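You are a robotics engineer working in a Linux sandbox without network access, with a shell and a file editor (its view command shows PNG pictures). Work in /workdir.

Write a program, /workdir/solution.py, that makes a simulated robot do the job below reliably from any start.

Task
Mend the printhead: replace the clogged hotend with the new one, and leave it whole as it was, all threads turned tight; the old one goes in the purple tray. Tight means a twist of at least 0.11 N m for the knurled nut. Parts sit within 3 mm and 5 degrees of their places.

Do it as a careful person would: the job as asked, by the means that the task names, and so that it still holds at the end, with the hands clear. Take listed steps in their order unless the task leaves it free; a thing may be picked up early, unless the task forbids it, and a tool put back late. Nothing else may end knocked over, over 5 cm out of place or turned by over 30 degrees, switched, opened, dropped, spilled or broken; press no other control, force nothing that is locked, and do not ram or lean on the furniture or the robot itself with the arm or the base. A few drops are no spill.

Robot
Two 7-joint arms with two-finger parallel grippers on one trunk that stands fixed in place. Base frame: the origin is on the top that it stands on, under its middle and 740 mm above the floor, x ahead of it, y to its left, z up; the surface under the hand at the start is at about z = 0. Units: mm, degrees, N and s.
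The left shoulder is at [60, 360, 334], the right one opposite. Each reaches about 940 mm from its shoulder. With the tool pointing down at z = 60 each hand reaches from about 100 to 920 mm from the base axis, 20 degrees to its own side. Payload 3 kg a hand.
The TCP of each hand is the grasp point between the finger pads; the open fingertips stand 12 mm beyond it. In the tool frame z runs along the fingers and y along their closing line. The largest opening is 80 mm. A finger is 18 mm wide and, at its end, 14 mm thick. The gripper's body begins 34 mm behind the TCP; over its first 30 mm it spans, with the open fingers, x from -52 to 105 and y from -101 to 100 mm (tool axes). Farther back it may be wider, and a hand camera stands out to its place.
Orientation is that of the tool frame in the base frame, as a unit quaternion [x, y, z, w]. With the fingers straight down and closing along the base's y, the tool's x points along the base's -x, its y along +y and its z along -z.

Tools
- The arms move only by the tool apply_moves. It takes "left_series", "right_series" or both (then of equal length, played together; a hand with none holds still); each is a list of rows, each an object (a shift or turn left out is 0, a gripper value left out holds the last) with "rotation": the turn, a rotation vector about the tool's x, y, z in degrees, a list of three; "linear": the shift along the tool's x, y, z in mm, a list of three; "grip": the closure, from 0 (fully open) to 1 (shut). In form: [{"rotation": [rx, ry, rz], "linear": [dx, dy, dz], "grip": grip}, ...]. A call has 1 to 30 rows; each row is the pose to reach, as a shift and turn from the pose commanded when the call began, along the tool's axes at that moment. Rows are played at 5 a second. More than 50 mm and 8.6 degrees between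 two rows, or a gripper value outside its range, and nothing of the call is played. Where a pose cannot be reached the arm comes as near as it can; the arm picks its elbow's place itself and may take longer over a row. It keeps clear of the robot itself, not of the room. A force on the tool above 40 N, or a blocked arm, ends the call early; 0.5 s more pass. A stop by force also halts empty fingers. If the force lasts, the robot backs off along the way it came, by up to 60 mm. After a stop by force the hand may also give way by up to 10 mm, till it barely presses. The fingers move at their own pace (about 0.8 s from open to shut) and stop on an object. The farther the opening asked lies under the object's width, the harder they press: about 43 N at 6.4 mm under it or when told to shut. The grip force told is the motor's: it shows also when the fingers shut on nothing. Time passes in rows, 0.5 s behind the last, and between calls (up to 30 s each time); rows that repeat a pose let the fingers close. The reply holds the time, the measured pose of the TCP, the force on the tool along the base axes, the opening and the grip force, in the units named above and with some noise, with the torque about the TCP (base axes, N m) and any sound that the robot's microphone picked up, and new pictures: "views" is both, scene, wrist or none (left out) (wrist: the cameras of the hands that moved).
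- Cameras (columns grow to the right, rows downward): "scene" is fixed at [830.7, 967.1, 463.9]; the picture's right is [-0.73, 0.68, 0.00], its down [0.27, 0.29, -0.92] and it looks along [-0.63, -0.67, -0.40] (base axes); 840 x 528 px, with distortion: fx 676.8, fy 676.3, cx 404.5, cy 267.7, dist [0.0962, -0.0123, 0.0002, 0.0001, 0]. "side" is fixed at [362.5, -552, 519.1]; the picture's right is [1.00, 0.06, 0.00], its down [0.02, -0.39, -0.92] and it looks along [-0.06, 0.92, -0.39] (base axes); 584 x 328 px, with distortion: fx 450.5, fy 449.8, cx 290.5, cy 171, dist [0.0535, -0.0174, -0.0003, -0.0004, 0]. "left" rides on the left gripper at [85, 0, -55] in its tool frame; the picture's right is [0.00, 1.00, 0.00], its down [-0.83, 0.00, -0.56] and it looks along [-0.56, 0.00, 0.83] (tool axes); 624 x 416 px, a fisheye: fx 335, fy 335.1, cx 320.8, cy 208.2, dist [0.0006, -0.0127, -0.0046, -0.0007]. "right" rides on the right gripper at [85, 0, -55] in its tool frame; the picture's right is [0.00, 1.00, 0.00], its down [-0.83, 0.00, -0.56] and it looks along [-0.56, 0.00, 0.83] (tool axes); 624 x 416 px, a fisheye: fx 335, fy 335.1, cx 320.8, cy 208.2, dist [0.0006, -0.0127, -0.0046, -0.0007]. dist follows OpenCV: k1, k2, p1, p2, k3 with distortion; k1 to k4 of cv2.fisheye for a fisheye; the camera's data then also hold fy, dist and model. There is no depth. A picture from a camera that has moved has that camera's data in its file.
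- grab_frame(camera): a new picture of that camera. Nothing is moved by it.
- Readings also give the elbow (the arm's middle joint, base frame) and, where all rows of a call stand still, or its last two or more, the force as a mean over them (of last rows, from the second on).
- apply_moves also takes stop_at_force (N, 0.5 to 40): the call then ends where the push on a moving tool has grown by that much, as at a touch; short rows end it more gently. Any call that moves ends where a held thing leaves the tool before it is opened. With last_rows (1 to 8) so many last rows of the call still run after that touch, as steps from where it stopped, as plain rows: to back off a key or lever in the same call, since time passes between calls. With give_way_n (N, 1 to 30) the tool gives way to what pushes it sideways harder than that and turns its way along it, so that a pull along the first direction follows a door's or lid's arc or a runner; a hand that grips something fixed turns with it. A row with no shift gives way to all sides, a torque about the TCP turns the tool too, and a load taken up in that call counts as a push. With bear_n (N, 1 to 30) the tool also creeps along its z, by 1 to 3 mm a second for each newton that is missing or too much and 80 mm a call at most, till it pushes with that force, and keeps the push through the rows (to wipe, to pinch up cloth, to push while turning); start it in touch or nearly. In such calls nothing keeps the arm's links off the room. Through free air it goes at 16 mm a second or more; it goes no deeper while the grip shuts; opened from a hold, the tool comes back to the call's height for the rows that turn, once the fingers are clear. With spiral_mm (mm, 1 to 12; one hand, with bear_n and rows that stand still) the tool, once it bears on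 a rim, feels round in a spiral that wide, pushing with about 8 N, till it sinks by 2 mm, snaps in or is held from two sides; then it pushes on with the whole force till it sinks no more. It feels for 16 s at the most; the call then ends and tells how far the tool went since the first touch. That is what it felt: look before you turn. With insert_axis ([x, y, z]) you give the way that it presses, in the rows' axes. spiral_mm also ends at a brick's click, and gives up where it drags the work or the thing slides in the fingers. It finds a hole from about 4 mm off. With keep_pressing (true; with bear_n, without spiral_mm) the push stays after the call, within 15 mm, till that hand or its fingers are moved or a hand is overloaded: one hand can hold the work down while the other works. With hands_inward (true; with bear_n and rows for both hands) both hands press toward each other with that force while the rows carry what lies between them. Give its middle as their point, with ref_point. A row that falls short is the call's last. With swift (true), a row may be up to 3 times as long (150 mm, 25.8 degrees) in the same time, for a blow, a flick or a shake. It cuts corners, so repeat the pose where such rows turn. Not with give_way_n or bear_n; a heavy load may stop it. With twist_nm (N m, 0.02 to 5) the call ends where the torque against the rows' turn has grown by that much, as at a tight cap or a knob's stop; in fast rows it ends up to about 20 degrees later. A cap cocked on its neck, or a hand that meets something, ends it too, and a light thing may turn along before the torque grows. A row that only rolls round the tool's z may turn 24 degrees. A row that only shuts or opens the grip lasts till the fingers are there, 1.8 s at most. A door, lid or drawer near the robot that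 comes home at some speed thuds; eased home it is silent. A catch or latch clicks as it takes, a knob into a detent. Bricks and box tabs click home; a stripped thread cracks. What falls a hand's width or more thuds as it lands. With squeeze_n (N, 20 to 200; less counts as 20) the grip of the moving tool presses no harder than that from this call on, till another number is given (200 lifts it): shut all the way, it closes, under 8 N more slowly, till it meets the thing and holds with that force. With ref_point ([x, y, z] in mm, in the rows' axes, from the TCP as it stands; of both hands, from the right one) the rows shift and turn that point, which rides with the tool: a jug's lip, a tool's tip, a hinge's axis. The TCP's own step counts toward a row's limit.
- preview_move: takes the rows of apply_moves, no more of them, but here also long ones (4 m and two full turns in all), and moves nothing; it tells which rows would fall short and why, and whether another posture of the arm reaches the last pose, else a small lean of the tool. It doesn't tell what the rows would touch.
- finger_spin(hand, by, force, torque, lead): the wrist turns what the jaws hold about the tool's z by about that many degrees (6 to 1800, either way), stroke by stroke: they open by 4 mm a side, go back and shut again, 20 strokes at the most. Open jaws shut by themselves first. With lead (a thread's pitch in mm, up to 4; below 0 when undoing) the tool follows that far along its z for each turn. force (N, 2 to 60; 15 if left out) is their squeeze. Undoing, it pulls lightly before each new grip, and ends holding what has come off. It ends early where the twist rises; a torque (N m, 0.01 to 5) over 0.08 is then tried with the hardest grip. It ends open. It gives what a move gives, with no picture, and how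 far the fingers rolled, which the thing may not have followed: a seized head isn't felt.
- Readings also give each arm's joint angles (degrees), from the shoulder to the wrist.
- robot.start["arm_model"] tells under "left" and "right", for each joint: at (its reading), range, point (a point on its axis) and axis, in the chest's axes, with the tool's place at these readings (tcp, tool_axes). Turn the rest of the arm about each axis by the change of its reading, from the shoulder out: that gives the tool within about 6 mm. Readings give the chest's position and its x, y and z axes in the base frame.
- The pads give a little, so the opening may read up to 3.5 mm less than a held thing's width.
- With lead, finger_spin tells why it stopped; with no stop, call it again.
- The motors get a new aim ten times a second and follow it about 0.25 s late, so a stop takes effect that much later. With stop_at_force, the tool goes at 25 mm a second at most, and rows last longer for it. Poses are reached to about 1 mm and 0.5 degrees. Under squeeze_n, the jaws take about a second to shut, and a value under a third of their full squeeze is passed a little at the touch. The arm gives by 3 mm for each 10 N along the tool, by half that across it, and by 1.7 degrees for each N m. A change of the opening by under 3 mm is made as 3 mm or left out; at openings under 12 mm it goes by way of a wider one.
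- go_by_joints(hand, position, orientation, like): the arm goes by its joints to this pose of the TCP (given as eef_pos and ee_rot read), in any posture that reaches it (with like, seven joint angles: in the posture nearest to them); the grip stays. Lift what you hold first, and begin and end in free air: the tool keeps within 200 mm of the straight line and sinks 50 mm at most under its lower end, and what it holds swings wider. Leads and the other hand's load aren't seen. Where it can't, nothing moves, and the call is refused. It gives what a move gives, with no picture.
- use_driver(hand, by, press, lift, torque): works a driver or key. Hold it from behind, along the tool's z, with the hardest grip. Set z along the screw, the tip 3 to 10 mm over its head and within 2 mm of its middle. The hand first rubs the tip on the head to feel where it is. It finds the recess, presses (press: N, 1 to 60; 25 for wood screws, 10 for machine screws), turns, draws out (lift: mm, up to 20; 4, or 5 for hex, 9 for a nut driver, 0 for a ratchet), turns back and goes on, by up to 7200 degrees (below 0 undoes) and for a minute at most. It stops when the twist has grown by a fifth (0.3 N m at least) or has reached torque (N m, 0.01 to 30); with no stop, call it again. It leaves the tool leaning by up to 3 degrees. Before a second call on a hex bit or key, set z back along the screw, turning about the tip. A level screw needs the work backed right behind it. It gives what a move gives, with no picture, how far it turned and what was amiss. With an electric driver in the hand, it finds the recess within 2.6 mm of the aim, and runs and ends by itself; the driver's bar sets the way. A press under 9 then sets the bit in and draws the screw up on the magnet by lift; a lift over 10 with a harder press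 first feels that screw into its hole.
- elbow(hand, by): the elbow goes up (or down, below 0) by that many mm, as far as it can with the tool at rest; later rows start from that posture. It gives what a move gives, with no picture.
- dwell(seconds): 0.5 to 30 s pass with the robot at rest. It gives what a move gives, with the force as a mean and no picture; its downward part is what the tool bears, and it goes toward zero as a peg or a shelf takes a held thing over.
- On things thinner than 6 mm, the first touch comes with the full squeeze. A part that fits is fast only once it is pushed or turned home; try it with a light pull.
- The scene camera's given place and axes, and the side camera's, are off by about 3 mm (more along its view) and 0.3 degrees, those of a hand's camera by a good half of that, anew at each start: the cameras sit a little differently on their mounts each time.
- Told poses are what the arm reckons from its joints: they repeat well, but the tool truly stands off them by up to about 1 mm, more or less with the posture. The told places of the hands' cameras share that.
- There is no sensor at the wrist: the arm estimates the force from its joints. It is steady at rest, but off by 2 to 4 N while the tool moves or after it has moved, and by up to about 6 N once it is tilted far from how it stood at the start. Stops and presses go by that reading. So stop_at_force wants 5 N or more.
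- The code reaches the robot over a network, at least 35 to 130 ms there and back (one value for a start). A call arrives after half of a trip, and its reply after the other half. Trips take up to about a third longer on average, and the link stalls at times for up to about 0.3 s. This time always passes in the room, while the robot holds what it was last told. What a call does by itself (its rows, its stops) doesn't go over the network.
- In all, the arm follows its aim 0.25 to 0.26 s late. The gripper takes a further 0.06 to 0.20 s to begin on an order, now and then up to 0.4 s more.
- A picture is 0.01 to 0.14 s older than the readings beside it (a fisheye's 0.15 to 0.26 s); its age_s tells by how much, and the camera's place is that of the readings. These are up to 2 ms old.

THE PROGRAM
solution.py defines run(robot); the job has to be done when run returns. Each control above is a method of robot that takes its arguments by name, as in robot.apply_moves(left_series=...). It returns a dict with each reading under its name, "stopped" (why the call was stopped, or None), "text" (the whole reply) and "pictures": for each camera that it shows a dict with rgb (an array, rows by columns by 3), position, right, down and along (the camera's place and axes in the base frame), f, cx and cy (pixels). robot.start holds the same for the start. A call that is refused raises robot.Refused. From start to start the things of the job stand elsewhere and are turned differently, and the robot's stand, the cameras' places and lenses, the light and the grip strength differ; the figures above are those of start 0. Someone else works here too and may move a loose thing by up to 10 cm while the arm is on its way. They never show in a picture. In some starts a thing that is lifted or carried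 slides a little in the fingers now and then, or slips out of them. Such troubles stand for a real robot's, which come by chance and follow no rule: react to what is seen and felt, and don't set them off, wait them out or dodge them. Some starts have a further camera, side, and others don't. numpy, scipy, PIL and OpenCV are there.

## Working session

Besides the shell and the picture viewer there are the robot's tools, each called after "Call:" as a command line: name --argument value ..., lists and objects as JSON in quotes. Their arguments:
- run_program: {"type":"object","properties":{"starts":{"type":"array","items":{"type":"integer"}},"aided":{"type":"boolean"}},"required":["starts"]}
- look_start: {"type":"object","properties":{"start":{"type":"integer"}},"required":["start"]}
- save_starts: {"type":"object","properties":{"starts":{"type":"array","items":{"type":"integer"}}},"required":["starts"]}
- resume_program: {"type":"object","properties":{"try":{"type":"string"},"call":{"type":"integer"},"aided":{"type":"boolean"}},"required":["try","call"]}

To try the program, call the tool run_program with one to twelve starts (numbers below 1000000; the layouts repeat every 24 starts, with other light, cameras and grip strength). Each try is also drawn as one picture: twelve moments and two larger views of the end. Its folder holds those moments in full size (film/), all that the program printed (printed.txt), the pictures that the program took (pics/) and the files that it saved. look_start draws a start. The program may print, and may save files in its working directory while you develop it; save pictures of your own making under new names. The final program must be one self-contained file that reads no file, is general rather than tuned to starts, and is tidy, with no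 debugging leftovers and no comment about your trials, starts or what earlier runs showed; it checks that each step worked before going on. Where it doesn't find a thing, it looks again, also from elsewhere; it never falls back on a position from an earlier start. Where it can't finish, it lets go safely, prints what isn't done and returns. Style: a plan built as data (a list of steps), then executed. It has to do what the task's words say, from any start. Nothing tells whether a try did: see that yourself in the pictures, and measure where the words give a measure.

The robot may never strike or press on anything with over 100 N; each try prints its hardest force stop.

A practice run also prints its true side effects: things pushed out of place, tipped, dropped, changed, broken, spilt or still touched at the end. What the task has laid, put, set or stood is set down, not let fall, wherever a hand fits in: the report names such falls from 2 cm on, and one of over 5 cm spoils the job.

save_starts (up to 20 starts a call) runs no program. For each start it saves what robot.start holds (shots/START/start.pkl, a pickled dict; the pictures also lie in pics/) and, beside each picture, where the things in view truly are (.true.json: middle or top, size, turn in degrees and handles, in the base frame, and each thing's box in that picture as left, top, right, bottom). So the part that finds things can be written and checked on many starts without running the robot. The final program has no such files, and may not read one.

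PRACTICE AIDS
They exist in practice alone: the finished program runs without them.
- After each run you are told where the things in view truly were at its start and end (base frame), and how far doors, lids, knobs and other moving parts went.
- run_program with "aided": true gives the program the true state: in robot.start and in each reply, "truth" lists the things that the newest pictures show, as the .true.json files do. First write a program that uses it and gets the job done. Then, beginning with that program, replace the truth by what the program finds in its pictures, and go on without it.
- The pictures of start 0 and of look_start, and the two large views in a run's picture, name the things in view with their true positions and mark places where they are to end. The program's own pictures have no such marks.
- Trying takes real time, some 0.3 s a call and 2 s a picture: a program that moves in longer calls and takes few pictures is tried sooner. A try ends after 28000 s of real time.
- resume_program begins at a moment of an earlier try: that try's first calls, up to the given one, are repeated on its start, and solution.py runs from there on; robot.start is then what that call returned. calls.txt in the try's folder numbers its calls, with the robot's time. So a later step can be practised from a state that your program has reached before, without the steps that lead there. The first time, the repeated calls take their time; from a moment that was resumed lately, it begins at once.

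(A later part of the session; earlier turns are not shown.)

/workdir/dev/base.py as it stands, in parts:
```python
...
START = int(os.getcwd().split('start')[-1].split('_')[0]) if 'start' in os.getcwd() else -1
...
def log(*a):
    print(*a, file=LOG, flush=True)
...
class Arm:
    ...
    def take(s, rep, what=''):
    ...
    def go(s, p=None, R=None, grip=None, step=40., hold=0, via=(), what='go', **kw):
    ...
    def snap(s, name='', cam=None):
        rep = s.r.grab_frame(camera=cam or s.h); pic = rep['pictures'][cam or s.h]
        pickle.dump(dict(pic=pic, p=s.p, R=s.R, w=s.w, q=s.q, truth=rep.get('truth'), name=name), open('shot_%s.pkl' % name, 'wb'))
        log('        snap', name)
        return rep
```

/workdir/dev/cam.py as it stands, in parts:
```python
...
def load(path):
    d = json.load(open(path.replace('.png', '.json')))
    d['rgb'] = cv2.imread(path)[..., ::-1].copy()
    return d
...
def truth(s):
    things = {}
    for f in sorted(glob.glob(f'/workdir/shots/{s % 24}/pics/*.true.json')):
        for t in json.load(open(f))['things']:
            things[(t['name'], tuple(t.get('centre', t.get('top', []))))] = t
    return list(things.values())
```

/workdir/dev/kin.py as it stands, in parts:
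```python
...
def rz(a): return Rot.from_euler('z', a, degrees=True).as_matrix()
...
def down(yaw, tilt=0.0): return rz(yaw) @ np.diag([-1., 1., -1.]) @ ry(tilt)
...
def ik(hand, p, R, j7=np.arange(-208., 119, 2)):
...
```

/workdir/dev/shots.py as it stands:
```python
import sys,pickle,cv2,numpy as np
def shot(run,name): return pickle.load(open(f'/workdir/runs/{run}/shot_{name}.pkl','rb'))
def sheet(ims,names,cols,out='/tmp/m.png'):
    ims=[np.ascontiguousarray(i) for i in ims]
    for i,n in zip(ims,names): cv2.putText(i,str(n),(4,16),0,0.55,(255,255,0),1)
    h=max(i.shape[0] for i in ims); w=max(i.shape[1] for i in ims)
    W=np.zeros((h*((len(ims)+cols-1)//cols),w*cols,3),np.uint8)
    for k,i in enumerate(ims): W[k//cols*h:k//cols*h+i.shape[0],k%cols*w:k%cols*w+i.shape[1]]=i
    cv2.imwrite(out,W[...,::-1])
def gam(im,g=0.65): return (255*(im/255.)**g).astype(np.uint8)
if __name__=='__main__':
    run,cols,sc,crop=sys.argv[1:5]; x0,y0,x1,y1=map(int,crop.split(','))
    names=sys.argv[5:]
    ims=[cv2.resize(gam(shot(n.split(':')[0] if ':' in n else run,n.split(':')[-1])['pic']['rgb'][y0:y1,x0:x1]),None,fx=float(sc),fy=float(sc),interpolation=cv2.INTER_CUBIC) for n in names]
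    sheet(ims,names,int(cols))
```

```bash
cd /workdir; cat > dev/lay.py <<'EOF'
import sys; sys.path.insert(0,'/workdir/dev')
from cam import *
import collections
for s in range(24):
    T=truth(s); d=collections.OrderedDict()
    for t in T: d.setdefault(t['name'],t)
    skip=('neck clamp','cooling duct','fan shroud','head fan','fan grille','clogged hotend')
    print(s, '; '.join('%s %s y%s%s'%(n[:14],[int(v) for v in (t.get('centre') or t.get('top'))[:2]],t.get('yaw'), '' if n in('head carriage','new hotend') else ' '+str([int(v) for v in t.get('size',[])])) for n,t in d.items() if n not in skip and 'nut' not in n))
EOF
python3 dev/lay.py
```

```text
0 head carriage [350, 514] y-69.0; new hotend [226, 354] y117.0; purple tray [81, 166] y-138.0 [134, 104]; leaflet [522, 178] y-151.0 [420, 193, 265]; sun gear [293, -18] y-140.0 [35, 34, 38]
1 head carriage [565, -240] y113.0; new hotend [436, -85] y-92.0; purple tray [336, 39] y-146.0 [134, 104]; leaflet [365, -383] y131.0 [420, 193, 265]
2 head carriage [242, 286] y-143.0; new hotend [48, 181] y-16.0; purple tray [190, 25] y-93.0 [134, 104]; leaflet [509, 417] y-101.0 [420, 193, 265]; sun gear [470, 45] y-95.0 [35, 34, 38]
3 head carriage [311, 512] y-107.0; new hotend [341, 315] y131.0; purple tray [81, 166] y-138.0 [134, 104]; leaflet [533, 275] y-142.0 [420, 193, 265]; sun gear [293, -18] y-140.0 [35, 34, 38]
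4 head carriage [551, -374] y118.0; new hotend [669, -227] y-63.0; purple tray [378, -81] y132.0 [134, 104]; leaflet [360, -526] y142.0 [420, 193, 265]; sun gear [195, -293] y131.0 [35, 34, 38]
5 head carriage [468, -165] y-162.0; new hotend [379, 40] y178.0; purple tray [237, -11] y132.0 [134, 104]; leaflet [368, -399] y138.0 [420, 193, 265]
6 head carriage [290, 275] y-139.0; new hotend [225, 431] y-44.0; purple tray [81, 166] y-138.0 [134, 104]; leaflet [533, 142] y-143.0 [420, 193, 265]
7 head carriage [377, 428] y-149.0; new hotend [181, 377] y46.0; purple tray [81, 166] y-138.0 [134, 104]; leaflet [528, 164] y-142.0 [420, 193, 265]; sun gear [293, -18] y-140.0 [35, 34, 38]
8 head carriage [634, -348] y119.0; new hotend [574, -146] y-131.0; purple tray [482, -23] y130.0 [134, 104]; leaflet [385, -492] y117.0 [420, 193, 265]; sun gear [195, -293] y131.0 [35, 34, 38]
9 head carriage [520, -214] y113.0; new hotend [403, 97] y89.0; purple tray [339, -54] y135.0 [134, 104]; leaflet [350, -363] y137.0 [420, 193, 265]
10 head carriage [689, -338] y-168.0; new hotend [534, -244] y-148.0; purple tray [463, -50] y37.0 [134, 104]; leaflet [347, -542] y144.0 [420, 193, 265]; sun gear [195, -293] y131.0 [35, 34, 38]
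11 head carriage [326, 530] y-140.0; new hotend [240, 290] y-102.0; purple tray [81, 166] y-138.0 [134, 104]; leaflet [567, 211] y-151.0 [420, 193, 265]; sun gear [293, -18] y-140.0 [35, 34, 38]
12 head carriage [327, 393] y-106.0; new hotend [177, 436] y-57.0; purple tray [81, 166] y-138.0 [134, 104]; leaflet [541, 217] y-143.0 [420, 193, 265]; sun gear [293, -18] y-140.0 [35, 34, 38]
13 head carriage [436, -94] y-159.0; new hotend [339, 124] y-65.0; purple tray [202, 25] y132.0 [134, 104]; leaflet [356, -400] y129.0 [420, 193, 265]
14 head carriage [469, -296] y143.0; new hotend [325, 60] y-21.0; purple tray [237, -11] y132.0 [134, 104]; leaflet [343, -509] y143.0 [420, 193, 265]
15 head carriage [583, -335] y163.0; new hotend [633, -115] y-50.0; purple tray [482, -32] y33.0 [134, 104]; leaflet [384, -553] y129.0 [420, 193, 265]; sun gear [195, -293] y131.0 [35, 34, 38]
16 head carriage [279, 223] y-90.0; new hotend [83, 186] y56.0; purple tray [190, -75] y-93.0 [134, 104]; leaflet [521, 209] y-77.0 [420, 193, 265]; sun gear [470, -55] y-95.0 [35, 34, 38]
17 head carriage [262, 189] y-64.0; new hotend [86, 205] y101.0; purple tray [190, -75] y-93.0 [134, 104]; leaflet [514, 303] y-83.0 [420, 193, 265]; sun gear [470, -55] y-94.0 [35, 34, 38]
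18 head carriage [337, 385] y-171.0; new hotend [230, 545] y158.0; purple tray [180, 255] y152.0 [134, 104]; leaflet [793, -121] y45.0 [420, 193, 265]; blue mailer le [935, -408] yNone []; blue mailer tu [947, -275] yNone []; pipe clip [846, -578] y33.0 [54, 40, 16]; blue mailer li [1007, -336] yNone []
19 head carriage [321, 479] y-99.0; new hotend [166, 289] y-72.0; purple tray [81, 166] y-138.0 [134, 104]; leaflet [504, 187] y-117.0 [420, 193, 265]; sun gear [293, -18] y-140.0 [35, 34, 38]
20 head carriage [178, -92] y163.0; new hotend [263, 321] y56.0; purple tray [147, 180] y115.0 [134, 104]
21 head carriage [520, -200] y147.0; new hotend [396, -90] y-68.0; purple tray [237, -11] y132.0 [134, 104]; leaflet [384, -419] y140.0 [420, 193, 265]
22 head carriage [705, -311] y144.0; new hotend [502, -215] y-164.0; purple tray [532, -83] y-57.0 [134, 104]; leaflet [366, -541] y145.0 [420, 193, 265]; sun gear [195, -293] y131.0 [35, 34, 38]
23 head carriage [621, -269] y94.0; new hotend [409, -258] y-35.0; purple tray [378, -81] y132.0 [134, 104]; leaflet [404, -536] y129.0 [420, 193, 265]; sun gear [195, -293] y131.0 [35, 34, 38]
```

```bash
cd /workdir; python3 dev/shots.py 009_start96 3 1 0,0,624,416 left0 left1 left2 right0 right1 right2; cp /tmp/m.png /tmp/m1.png; python3 dev/shots.py 006_start4 3 1 0,0,624,416 h0 nut0_held grille_held fan_held shroud_held duct_held clamp_held hot0 clamp_parked; cp /tmp/m.png /tmp/m2.png
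```

```text
(no output)
```

View /tmp/m1.png

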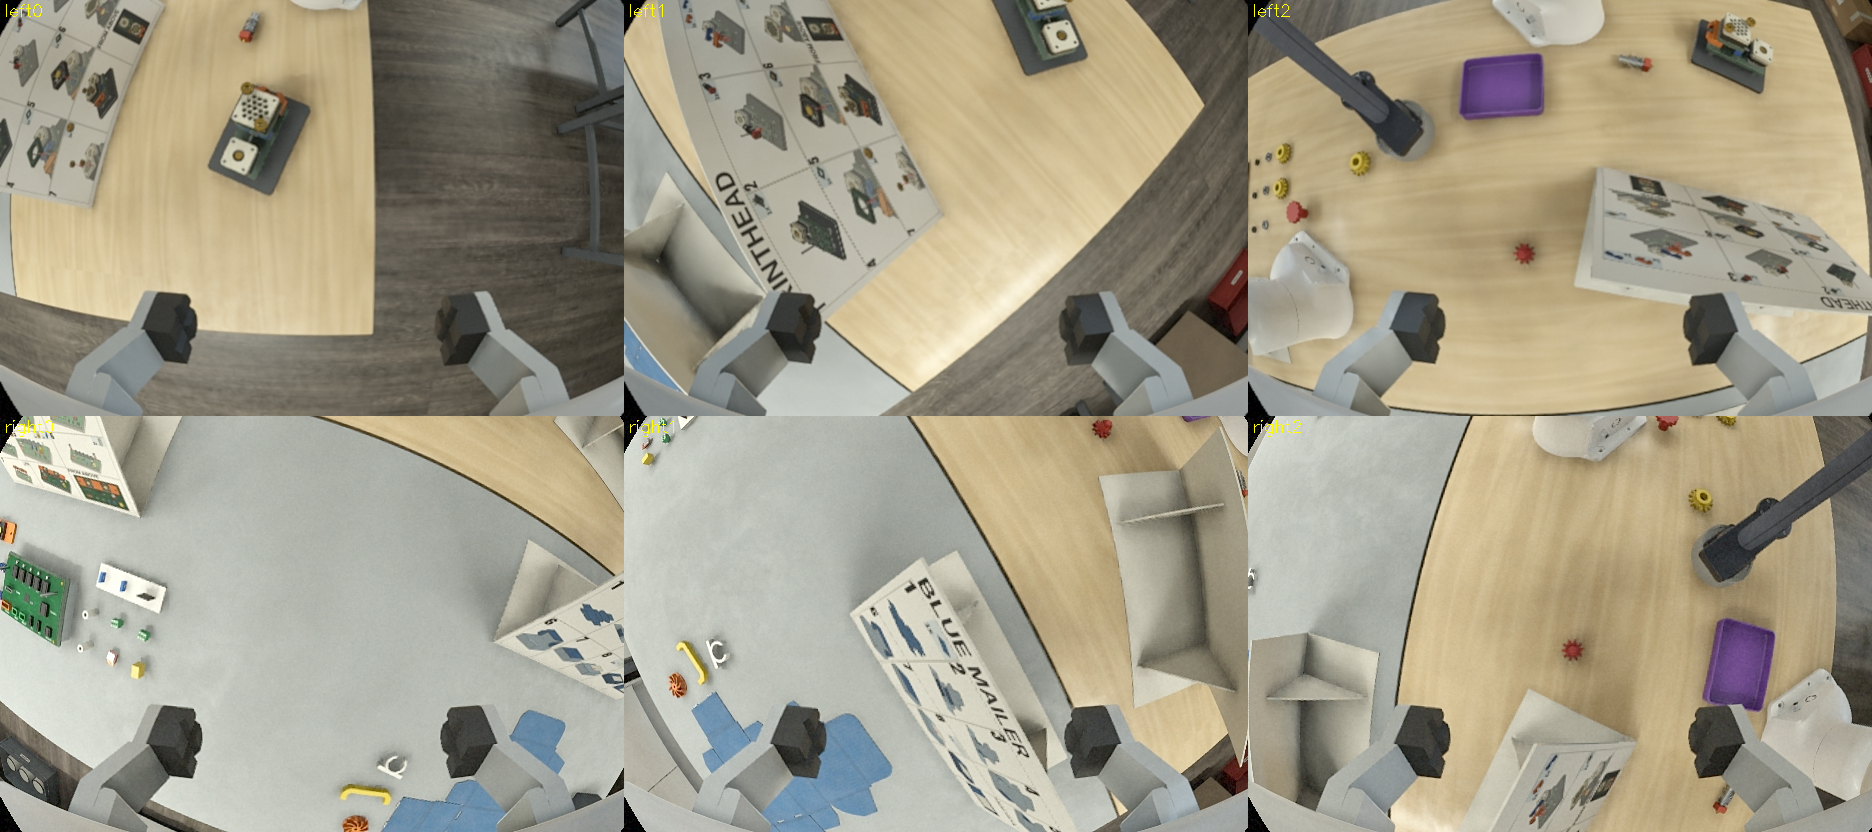

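View /tmp/m2.png

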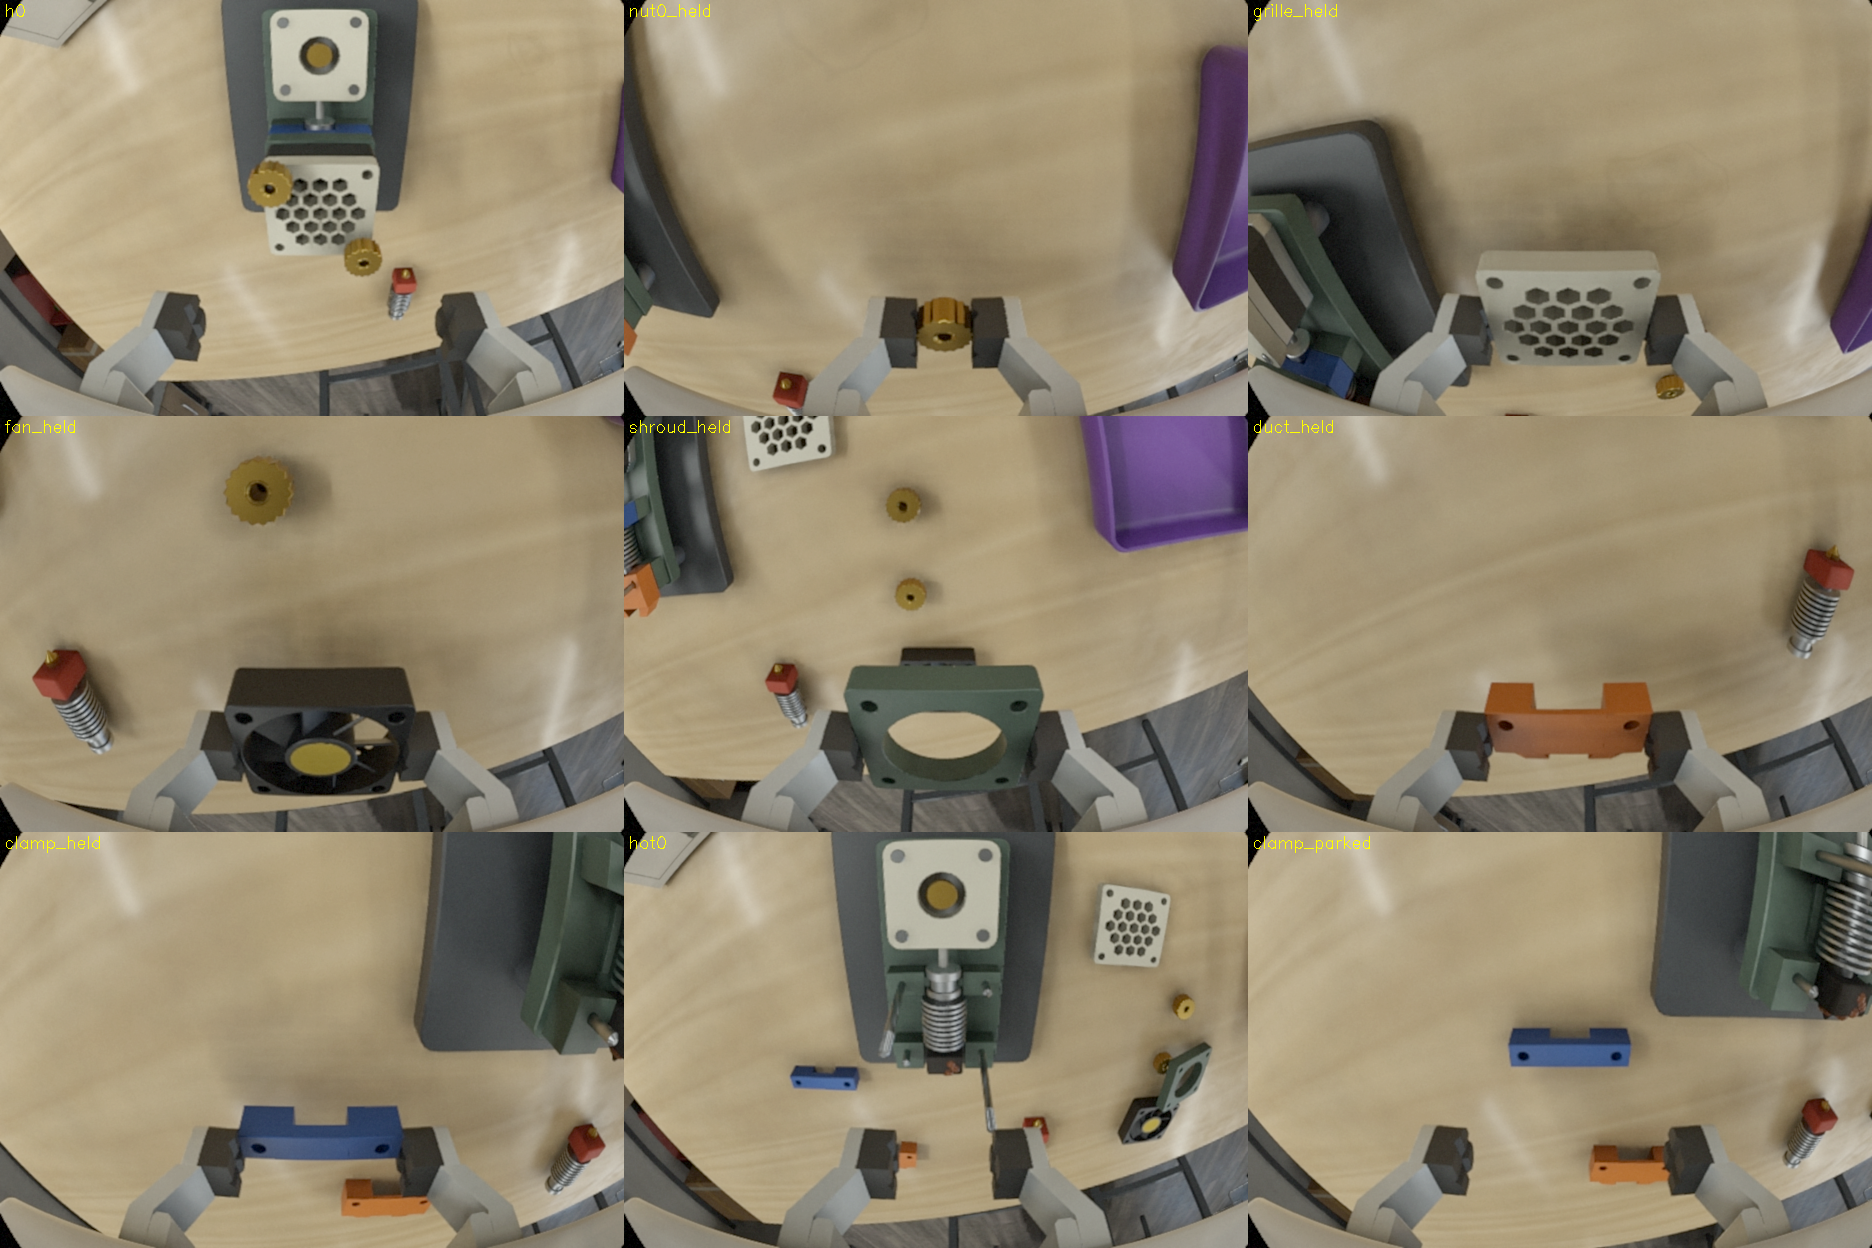

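```bash
cd /workdir; cat dev/lg.py; sed -n 1,200p runs/006_start4/log.txt | cut -c1-170 | tail -75; tail -30 runs/006_start4/log.txt | cut -c1-200; tail -12 runs/006_start4/calls.txt | cut -c1-150
```

```text
import sys,re
for f in sys.argv[1:]:
    print('==',f); out=''
    for l in open(f):
        l=l.rstrip()
        if l.startswith('        '): out+=' |'+re.sub(r'\s+',' ',l)
        else:
            if out: print(out[:330])
            out=re.sub(r'\s+',' ',re.sub(r'F \[[^]]*\] M \[[^]]*\] w \S+ \S+','',l))
            out=re.sub(r'\[ ?-?\d+\.\d* +-?\d+\.\d* +-?\d+\.\d* ?\]','',out,count=1).replace('hand out of reach, approached as far as the arm can','OOR')
    print(out[:330])
        err [ 0.39  0.8  -0.2 ] [ 0.14 -0.08  0.11]
 170.0    3s go         [ 572.4 -361.4   82.7] F [-0.4 -0.3  0.4] M [0.07, -0.07, 0.08] w 60.3 0.0 q [-37, 25, 34, 133, -29, 28, -7] stops so far: 1, the hardest at 40 N
        err [-0.81  0.4   0.2 ] [-0.08 -0.14  0.  ]
 171.0    9s grip 46    [ 572.4 -361.5   82.9] F [-0.6 -0.4  0.5] M [0.06, -0.07, 0.08] w 49.5 24.2 q [-37, 25, 34, 133, -29, 28, -7] stops so far: 1, the hardest at 40 N
        snap fan_grip
 173.3   22s go         [ 573.1 -362.1  122.2] F [ 0.1 -0.7 -1. ] M [0.18, -0.21, -0.03] w 49.5 23.5 q [-41, 19, 39, 134, -23, 32, -12] stops so far: 1, the hardest at 40
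        err [-0.11 -0.3  -0.3 ] [0. 0. 0.]
        snap fan_lifted
 177.3   23s go         [ 601.2 -129.6   39.2] F [-0.4 -0.4  0.9] M [0.15, -0.04, 0.03] w 49.5 23.8 q [-40, 73, 69, 111, -80, 65, 39] stops so far: 1, the hardest at 40 N
        err [1.2 0.4 0.7] [ 0.    0.   -0.07]
        snap fan_held
[('head carriage', [552.0, -373.0, 51.0], 117.0, 0), ('new hotend', [669.0, -227.0, 11.0], -63.0, 0), ('neck clamp', [555.0, -371.0, 52.0], 117.0, 0), ('cooling duct', [5
 178.5    7s go         [ 599.8 -130.1   14. ] F [-0.8 -1.4  0.1] M [0.22, -0.15, 0.06] w 49.5 24.0 q [-38, 74, 66, 110, -82, 62, 39] stops so far: 1, the hardest at 40 N
        err [-0.2 -0.1  0.2] [0.   0.   0.11]
 179.5    3s grip 64    [ 599.8 -130.1   14. ] F [-0.5 -1.5  0.1] M [0.22, -0.13, 0.06] w 63.5 0.0 q [-38, 74, 66, 110, -82, 62, 39] stops so far: 1, the hardest at 40 N
 180.5    3s go         [ 599.7 -130.7   70.1] F [-0.6 -2.  -0.9] M [0.32, -0.14, -0.04] w 63.5 0.1 q [-42, 71, 72, 113, -78, 66, 39] stops so far: 1, the hardest at 40 N
        err [-0.3 -0.7  0.1] [ 0.03 -0.11 -0.  ]
        snap fan_parked
[('head carriage', [552.0, -373.0, 51.0], 117.0, 0), ('new hotend', [669.0, -227.0, 11.0], -63.0, 0), ('neck clamp', [555.0, -371.0, 52.0], 117.0, 0), ('cooling duct', [5
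        head [ 573.  -361.8    0. ] 117.0
 181.6    5s go         [ 600.2 -130.2  124.1] F [-0.2 -2.1 -1.9] M [0.27, 0.01, -0.13] w 63.5 0.0 q [-44, 67, 77, 114, -73, 70, 37] right hand out of reach, approached a
        err [ 27.15 231.56 -25.9 ] [-0.11 -0.03  0.04]
        snap shroud_top
 184.8    9s go         [ 572.  -361.8  139.6] F [-0.7 -0.2 -0.9] M [0.29, 0.03, -0.2] w 63.5 0.2 q [-80, 64, 79, 124, -51, 64, 92] stops so far: 1, the hardest at 40 N
        err [-1.05 -0.04 -0.4 ] [-0.33  0.19  0.03]
        snap shroud_top2
 187.9   11s go         [ 573.3 -361.5  149.5] F [-0.1 -1.4 -0.2] M [0.21, -0.17, -0.1] w 63.5 0.1 q [-79, 66, 85, 128, -74, 72, 18] stops so far: 1, the hardest at 40 N
        err [ 0.25  0.26 -0.5 ] [ 0.25  0.41 -0.07]
 188.9    3s go         [ 573.  -362.    77.1] F [-1.8 -1.1 -1.3] M [0.22, -0.28, -0.07] w 63.5 0.0 q [-76, 69, 76, 128, -81, 67, 21] stops so far: 1, the hardest at 40 N
        err [-0.05 -0.24  0.3 ] [-0.03  0.11  0.14]
 189.9    3s go         [ 572.8 -361.4   72.6] F [-1.2 -1.1 -1.9] M [0.2, -0.18, 0.1] w 63.5 0.1 q [-75, 70, 75, 127, -82, 66, 21] stops so far: 1, the hardest at 40 N
        err [-0.25  0.36  0.8 ] [-0.08 -0.14 -0.  ]
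 191.1    5s grip 49    [ 572.7 -361.4   72.4] F [-1.4 -0.7 -2.3] M [0.1, -0.29, -0.04] w 52.2 23.0 q [-75, 70, 75, 127, -82, 66, 21] stops so far: 1, the hardest at 40 N
        snap shroud_grip
 193.8   11s go         [ 573.2 -361.5  121.1] F [-1.  -1.4 -1.2] M [0.15, -0.22, -0.22] w 52.2 23.1 q [-78, 67, 81, 128, -76, 70, 19] stops so far: 1, the hardest at 40 
        err [ 0.15  0.26 -0.7 ] [0. 0. 0.]
        snap shroud_lifted
 195.8    9s go         [ 530.6 -160.9  121.1] F [ 0.2 -2.4  0.5] M [0.23, -0.16, -0.05] w 52.2 23.1 q [-55, 67, 81, 129, -76, 69, 42] right hand out of reach, approached
        err [ 10.6 -50.9  83.3] [-0.19  0.31 -0.18]
        snap shroud_held
[('head carriage', [552.0, -373.0, 51.0], 117.0, 0), ('new hotend', [669.0, -227.0, 11.0], -63.0, 0), ('neck clamp', [555.0, -371.0, 52.0], 117.0, 0), ('cooling duct', [5
 196.7    7s go         [ 530.2 -159.3  117. ] F [-0.1 -1.6 -0.7] M [0.28, -0.05, 0.07] w 52.2 23.4 q [-55, 67, 81, 129, -77, 69, 42] right hand out of reach, approached 
        err [ 10.2 -49.3 103.9] [ 0.25 -0.53 -0.  ]
 197.7    3s grip 66    [ 530.2 -159.4  117. ] F [-0.2 -1.8 -0.7] M [0.28, -0.05, 0.07] w 66.3 0.0 q [-55, 67, 81, 129, -77, 69, 42] heard: thud stops so far: 1, the hard
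 198.5    3s go         [ 530.2 -159.4  117. ] F [-0.2 -1.8 -0.6] M [0.3, -0.04, 0.08] w 66.3 0.0 q [-55, 67, 81, 129, -77, 69, 42] right hand out of reach, approached as
        err [ 10.2 -49.4  47. ] [0. 0. 0.]
        snap shroud_parked
[('head carriage', [552.0, -373.0, 51.0], 117.0, 0), ('new hotend', [669.0, -227.0, 11.0], -63.0, 0), ('neck clamp', [555.0, -371.0, 52.0], 117.0, 0), ('cooling duct', [5
        head [ 573.1 -361.7    0. ] 117.0
 199.9    6s go         [ 530.2 -159.4  117. ] F [-0.2 -1.8 -0.6] M [0.29, -0.05, 0.07] w 62.3 0.2 q [-55, 67, 81, 129, -77, 69, 42] right hand out of reach, approached a
        err [-63.35 191.85 -33.  ] [ 0.05 -0.22 -0.18]
        snap duct_top
 203.1    8s go         [ 572.6 -362.1  140.3] F [-0.2 -0.4 -0.3] M [0.22, 0.01, -0.08] w 62.3 0.0 q [-80, 66, 80, 123, -53, 67, 94] stops so far: 1, the hardest at 40 N
        err [-0.46 -0.41  0.3 ] [0.19 0.09 0.54]
        snap duct_top2
 206.2   10s go         [ 593.5 -350.6  149.8] F [-1.  -1.3 -1.7] M [0.19, -0.2, 0.04] w 62.3 0.1 q [-76, 68, 85, 124, -75, 74, 19] stops so far: 1, the hardest at 40 N
        err [-0.05  0.65 -0.2 ] [ 0.22  0.05 -0.29]
 207.2    3s go         [ 594.  -350.6   72.3] F [-1.5 -1.6  0.6] M [0.11, -0.19, 0.11] w 62.3 0.1 q [-72, 72, 76, 123, -82, 69, 20] stops so far: 1, the hardest at 40 N
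        err [ 0.45  0.65 -0.4 ] [-0.25  0.06 -0.  ]
 208.2    3s go         [ 593.7 -351.2   67.8] F [-0.8 -1.   0.3] M [0.06, -0.12, 0.1] w 62.3 0.1 q [-72, 73, 75, 123, -83, 68, 20] stops so far: 1, the hardest at 40 N
        err [0.15 0.05 0.1 ] [0. 0. 0.]
 209.4    5s grip 48    [ 593.7 -351.3   68.4] F [-0.4 -1.   0.1] M [0.12, -0.2, 0.06] w 51.3 23.5 q [-72, 72, 75, 123, -83, 68, 20] stops so far: 1, the hardest at 40 N
        snap duct_grip
 212.6   13s go         [ 593.1 -351.9  131.4] F [-0.7 -1.2 -1.4] M [0.22, -0.06, -0.12] w 51.1 23.0 q [-75, 69, 82, 125, -76, 72, 19] stops so far: 1, the hardest at 40 
        err [-0.45 -0.65 -0.3 ] [0. 0. 0.]
        snap duct_lifted
 215.6   12s go         [ 743.  -332.3   76.4] F [-0.9 -0.4 -1.6] M [0.2, -0.22, -0.02] w 51.1 22.7 q [-48, 75, 70, 90, -75, 71, 10] the right forearm leant on something,
        err [ 3.  -2.3 28.7] [ 0.5  -0.12 -0.18]
        snap duct_held
[('head carriage', [552.0, -373.0, 51.0], 117.0, 0), ('new hotend', [669.0, -227.0, 11.0], -63.0, 0), ('neck clamp', [555.0, -371.0, 52.0], 117.0, 0), ('cooling duct', [7
 217.1    7s go         [ 741.8 -331.3   49.2] F [-0.1 -0.9 -0.3] M [0.14, -0.02, 0.01] w 51.1 22.7 q [-47, 76, 68, 89, -76, 68, 10] the right forearm leant on something,
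        err [ 1.8 -1.3 26.2] [ 0.14 -0.09 -0.22]
 218.1    4s grip 65    [ 741.7 -331.4   48.8] F [-0.3 -1.  -0.5] M [0.18, -0.05, -0.06] w 65.2 0.1 q [-47, 76, 68, 90, -76, 68, 10] the right forearm leant on something,
 218.9    2s go         [ 739.7 -330.8   68.6] F [-0.9 -0.5 -1.6] M [0.19, 0.01, -0.05] w 65.2 0.0 q [-48, 74, 69, 91, -74, 69, 10] the right forearm leant on something, 
        err [-0.3 -0.8 -1.4] [-0.14  0.09  0.14]
        err [ 0.1  0.  -0.2] [-0.05  0.22 -0.07]
        snap clamp_held
[('head carriage', [552.0, -373.0, 51.0], 117.0, 0), ('new hotend', [669.0, -227.0, 11.0], -63.0, 0), ('neck clamp', [680.0, -410.0, 32.0], 117.0, 0), ('cooling duct', [747.0, -332.0, 7.0], 112.0, 0),
 232.7    5s go         [ 679.8 -409.5   22.6] F [-2.5 -0.5  4.8] M [0.18, -0.17, 0.16] w 51.4 24.0 q [-61, 74, 66, 103, -78, 64, 8] hardest press of base, trunk or arm so far: 37 N stops so far: 3, t
        err [-0.2  0.5 -0.4] [0. 0. 0.]
 233.9    3s grip 65    [ 679.8 -409.8   22.5] F [-0.2 -0.8 -0.1] M [0.16, -0.02, 0.18] w 65.5 0.0 q [-61, 74, 66, 103, -78, 64, 8] hardest press of base, trunk or arm so far: 37 N stops so far: 3, th
 234.9    2s go         [ 680.7 -411.    71. ] F [-0.2 -1.9 -1.3] M [0.18, -0.03, -0.15] w 65.5 0.0 q [-64, 71, 70, 105, -75, 67, 8] hardest press of base, trunk or arm so far: 37 N stops so far: 3, t
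        err [ 0.7 -1.   1. ] [-0.   -0.    0.14]
        snap clamp_parked
[('head carriage', [552.0, -373.0, 51.0], 117.0, 0), ('new hotend', [669.0, -227.0, 11.0], -63.0, 0), ('neck clamp', [680.0, -410.0, 7.0], 117.0, 0), ('cooling duct', [747.0, -332.0, 7.0], 112.0, 0), 
        head [ 573.1 -361.8    0. ] 117.0
 236.7    6s go         [ 572.2 -362.2  134.1] F [-0.2 -1.2 -1.2] M [0.34, -0.07, -0.01] w 30.4 0.2 q [-79, 62, 82, 129, -73, 67, 18] hardest press of base, trunk or arm so far: 37 N stops so far: 3, 
        err [-0.93 -0.35 -0.9 ] [ 0.14 -0.08  0.07]
        snap hot0
 238.2    5s go         [ 582.3 -356.4  125.8] F [ 0.1 -1.8 -1.7] M [0.15, 0.07, -0.09] w 30.4 0.1 q [-58, 60, 74, 110, -59, 91, 14] hardest press of base, trunk or arm so far: 37 N stops so far: 3, t
        err [0.26 0.91 0.8 ] [-0.21 -0.35 -0.04]
        snap hot1
 241.3    8s go         [ 572.7 -361.6  124.4] F [-0.7 -0.8 -1.1] M [0.25, -0.04, -0.24] w 30.4 0.0 q [-79, 72, 84, 128, -80, 74, -71] hardest press of base, trunk or arm so far: 37 N stops so far: 3,
        err [-0.43  0.25 -0.6 ] [-0.04  0.16 -0.48]
        snap hot2
 244.2    7s go         [ 573.3 -362.3  125. ] F [-0.8 -1.1 -0.7] M [0.04, -0.1, -0.15] w 30.4 0.2 q [-78, 66, 81, 128, -75, 69, 19] hardest press of base, trunk or arm so far: 37 N stops so far: 3, t
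        err [ 0.17 -0.45  0.  ] [-0.16  0.2   0.65]
 245.2    3s go         [ 573.1 -361.    71.5] F [-0.9 -0.3 -0.7] M [0.11, -0.16, 0.06] w 30.4 0.0 q [-75, 68, 74, 127, -81, 65, 21] hardest press of base, trunk or arm so far: 37 N stops so far: 3, t
        err [-0.03  0.85 -0.5 ] [ 0.    0.   -0.25]
 247.4    6s go         [ 573.3 -362.    60.4] F [-0.6 -0.6  0. ] M [0.22, 0.1, 0.17] w 30.4 0.0 q [-74, 68, 73, 127, -82, 64, 21] hardest press of base, trunk or arm so far: 37 N stops so far: 3, the
        err [ 0.17 -0.15  8.4 ] [-0.08 -0.14 -0.11]
        snap probe
[('head carriage', [552.0, -373.0, 51.0], 117.0, 0), ('new hotend', [669.0, -227.0, 11.0], -63.0, 0), ('neck clamp', [680.0, -410.0, 7.0], 117.0, 0), ('cooling duct', [747.0, -332.0, 7.0], 112.0, 0), 
 248.6    6s go         [ 573.3 -362.   125.6] F [-0.2 -1.1 -2. ] M [0.18, 0.04, -0.14] w 30.4 0.1 q [-78, 65, 81, 129, -75, 68, 19] hardest press of base, trunk or arm so far: 37 N stops so far: 3, t
        err [ 0.17 -0.15  0.6 ] [0.11 0.03 0.11]
129 235.0 s grab_frame
130 236.7 s apply_moves
131 236.8 s grab_frame
132 238.2 s apply_moves
133 238.3 s grab_frame
134 241.3 s apply_moves
135 241.4 s grab_frame
136 244.2 s apply_moves
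137 245.2 s apply_moves
138 247.4 s apply_moves
139 247.6 s grab_frame
140 248.6 s apply_moves
```

```bash
cd /workdir; cat > dev/e8.py <<'EOF'
def joints(a, p, R, like, what='joints'):
    try:
        a.take(a.r.go_by_joints(hand=a.h, position=list(map(float, p)), orientation=Rot.from_matrix(R).as_quat().tolist(), like=list(map(float, like))), what)
        log('        err', (a.p - p).round(2))
    except a.r.Refused as e:
        log('REFUSED', e); print('refused', what)
def normal(a, p, R):
    Q, E, W = ik(a.h, p, R); return Q[np.argmin(np.abs(Q[:, 4]) + np.abs(Q[:, 2]))]
def run(robot):
    L, Rr = Arm(robot, 'left'), Arm(robot, 'right')
    def view(a, az, r, z, pitch, name=None):
        sg = 1 if a.h == 'left' else -1
        p = np.array([60, 360 * sg, z]) + r * rz(sg * az)[:, 0]; R = down(sg * az, pitch)
        joints(a, p, R, normal(a, p, R), 'view')
        if name:
            a.take(robot.dwell(seconds=.5), 'dwell'); a.snap(a.h + name)
    for a in (L, Rr): a.go([a.p[0], a.p[1], 420], step=50)
    view(L, 45, 470, 430, 35, '0'); view(Rr, 25, 520, 430, 25, '0'); view(Rr, -15, 620, 430, 25, '1'); view(Rr, -55, 450, 430, 40, '2'); view(Rr, 60, 450, 430, 0)
    view(L, 0, 560, 430, 25, '1'); view(L, -50, 450, 430, 40, '2')
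    T = robot.start['truth']
    if START % 24 in (13, 14, 15, 21, 22):
        a = Rr; view(L, 90, 450, 430, 0)
        T = T + a.snap('park')['truth'] + pickle.load(open('shot_right2.pkl', 'rb'))['truth'] + pickle.load(open('shot_right1.pkl', 'rb'))['truth']
        t = [t for t in T if t['name'] == 'new hotend'][0]; yaw = t['yaw']; O = np.array(t['centre']) - rz(yaw) @ [0, -3.5, 11]
        p = O + [0, 0, 330]; R = down(yaw - 90); joints(a, p, R, normal(a, p, R))
        for k, (dy, z) in enumerate([(0, 130), (0, 60), (90, 60), (180, 60), (0, 45)]):
            p = O + [0, 0, z]; R = down(yaw - 90 + dy); joints(a, p, R, normal(a, p, R))
            a.take(robot.dwell(seconds=.5), 'dwell'); a.snap('n%d' % k)
        R0 = a.R.copy(); p0 = a.p.copy(); log('POS')
        def step(d, n=1, **kw):
            b = a.p.copy(); d = np.array(d, float)
            rep = robot.apply_moves(**{a.h + '_series': [{'linear': (a.R.T @ d * k / n).tolist()} for k in range(1, n + 1)]}, **kw)
            a.p = np.array(rep[a.h + '_eef_pos']); log('step', d.round(2), n, kw, 'got', (a.p - b).round(2), 'from p0', (a.p - p0).round(2), rep[a.h + '_ee_rot'], rep['clock'])
        for d in [(0, 0, 0), (0, 0, 0), (0, 0, 30), (0, 0, 0), (0, 0, -20), (0, 0, 0), (0, 0, -5), (0, 0, -5)]: step(d)
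        for k in range(4): step(p0 - a.p)
        for d in [(.3, 0, 0)] * 3 + [(-.3, 0, 0)] * 4 + [(0, .3, 0)] * 3 + [(0, -.3, 0)] * 4: step(d)
        step((0, 0, 20), 4); step((0, 0, -10), 5); step((0, 0, -10), 5, stop_at_force=8)
        for k in range(3): step(p0 - a.p)
        a.go([a.p[0], a.p[1], 150], step=50)
        t = [t for t in T if t['name'] == 'purple tray'][0]; O = np.array(t['top'])
        p = O + [0, 0, 150]; R = down(t['yaw']); joints(a, p, R, normal(a, p, R)); a.take(robot.dwell(seconds=.5), 'dwell'); a.snap('t0')
    print('done')
EOF
cat dev/base.py > solution.py; sed -n '6,$p' dev/kin.py | grep -v '^def down' >> solution.py; cat dev/e8.py >> solution.py; python3 -c "import ast;ast.parse(open('solution.py').read())"; grep -n "^def \|^LO" solution.py
```

```text
4:LOG = open('log.txt', 'a')
5:def log(*a):
7:def rz(a): return Rot.from_euler('z', a, degrees=True).as_matrix()
8:def ry(a): return Rot.from_euler('y', a, degrees=True).as_matrix()
9:def rx(a): return Rot.from_euler('x', a, degrees=True).as_matrix()
10:def down(yaw, tilt=0.0):
13:def tr(rep, *names):
16:def head(rep):
65:def unit(v): return v / (np.linalg.norm(v, axis=-1, keepdims=True) + 1e-12)
66:def dot(a, b): return (a * b).sum(-1)
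67:def angle(a, b, axis): return np.degrees(np.arctan2(dot(np.cross(a, b), axis), dot(a, b)))
68:LO = np.array([-164, -99, -164, 6, -164, -33, -209.]); HI = np.array([164, 99, 164, 174, 164, 179, 119.])
69:def fk(model, q):
76:def ik(hand, p, R, j7=np.arange(-208., 119, 2)):
98:def joints(a, p, R, like, what='joints'):
104:def normal(a, p, R):
106:def run(robot):
```

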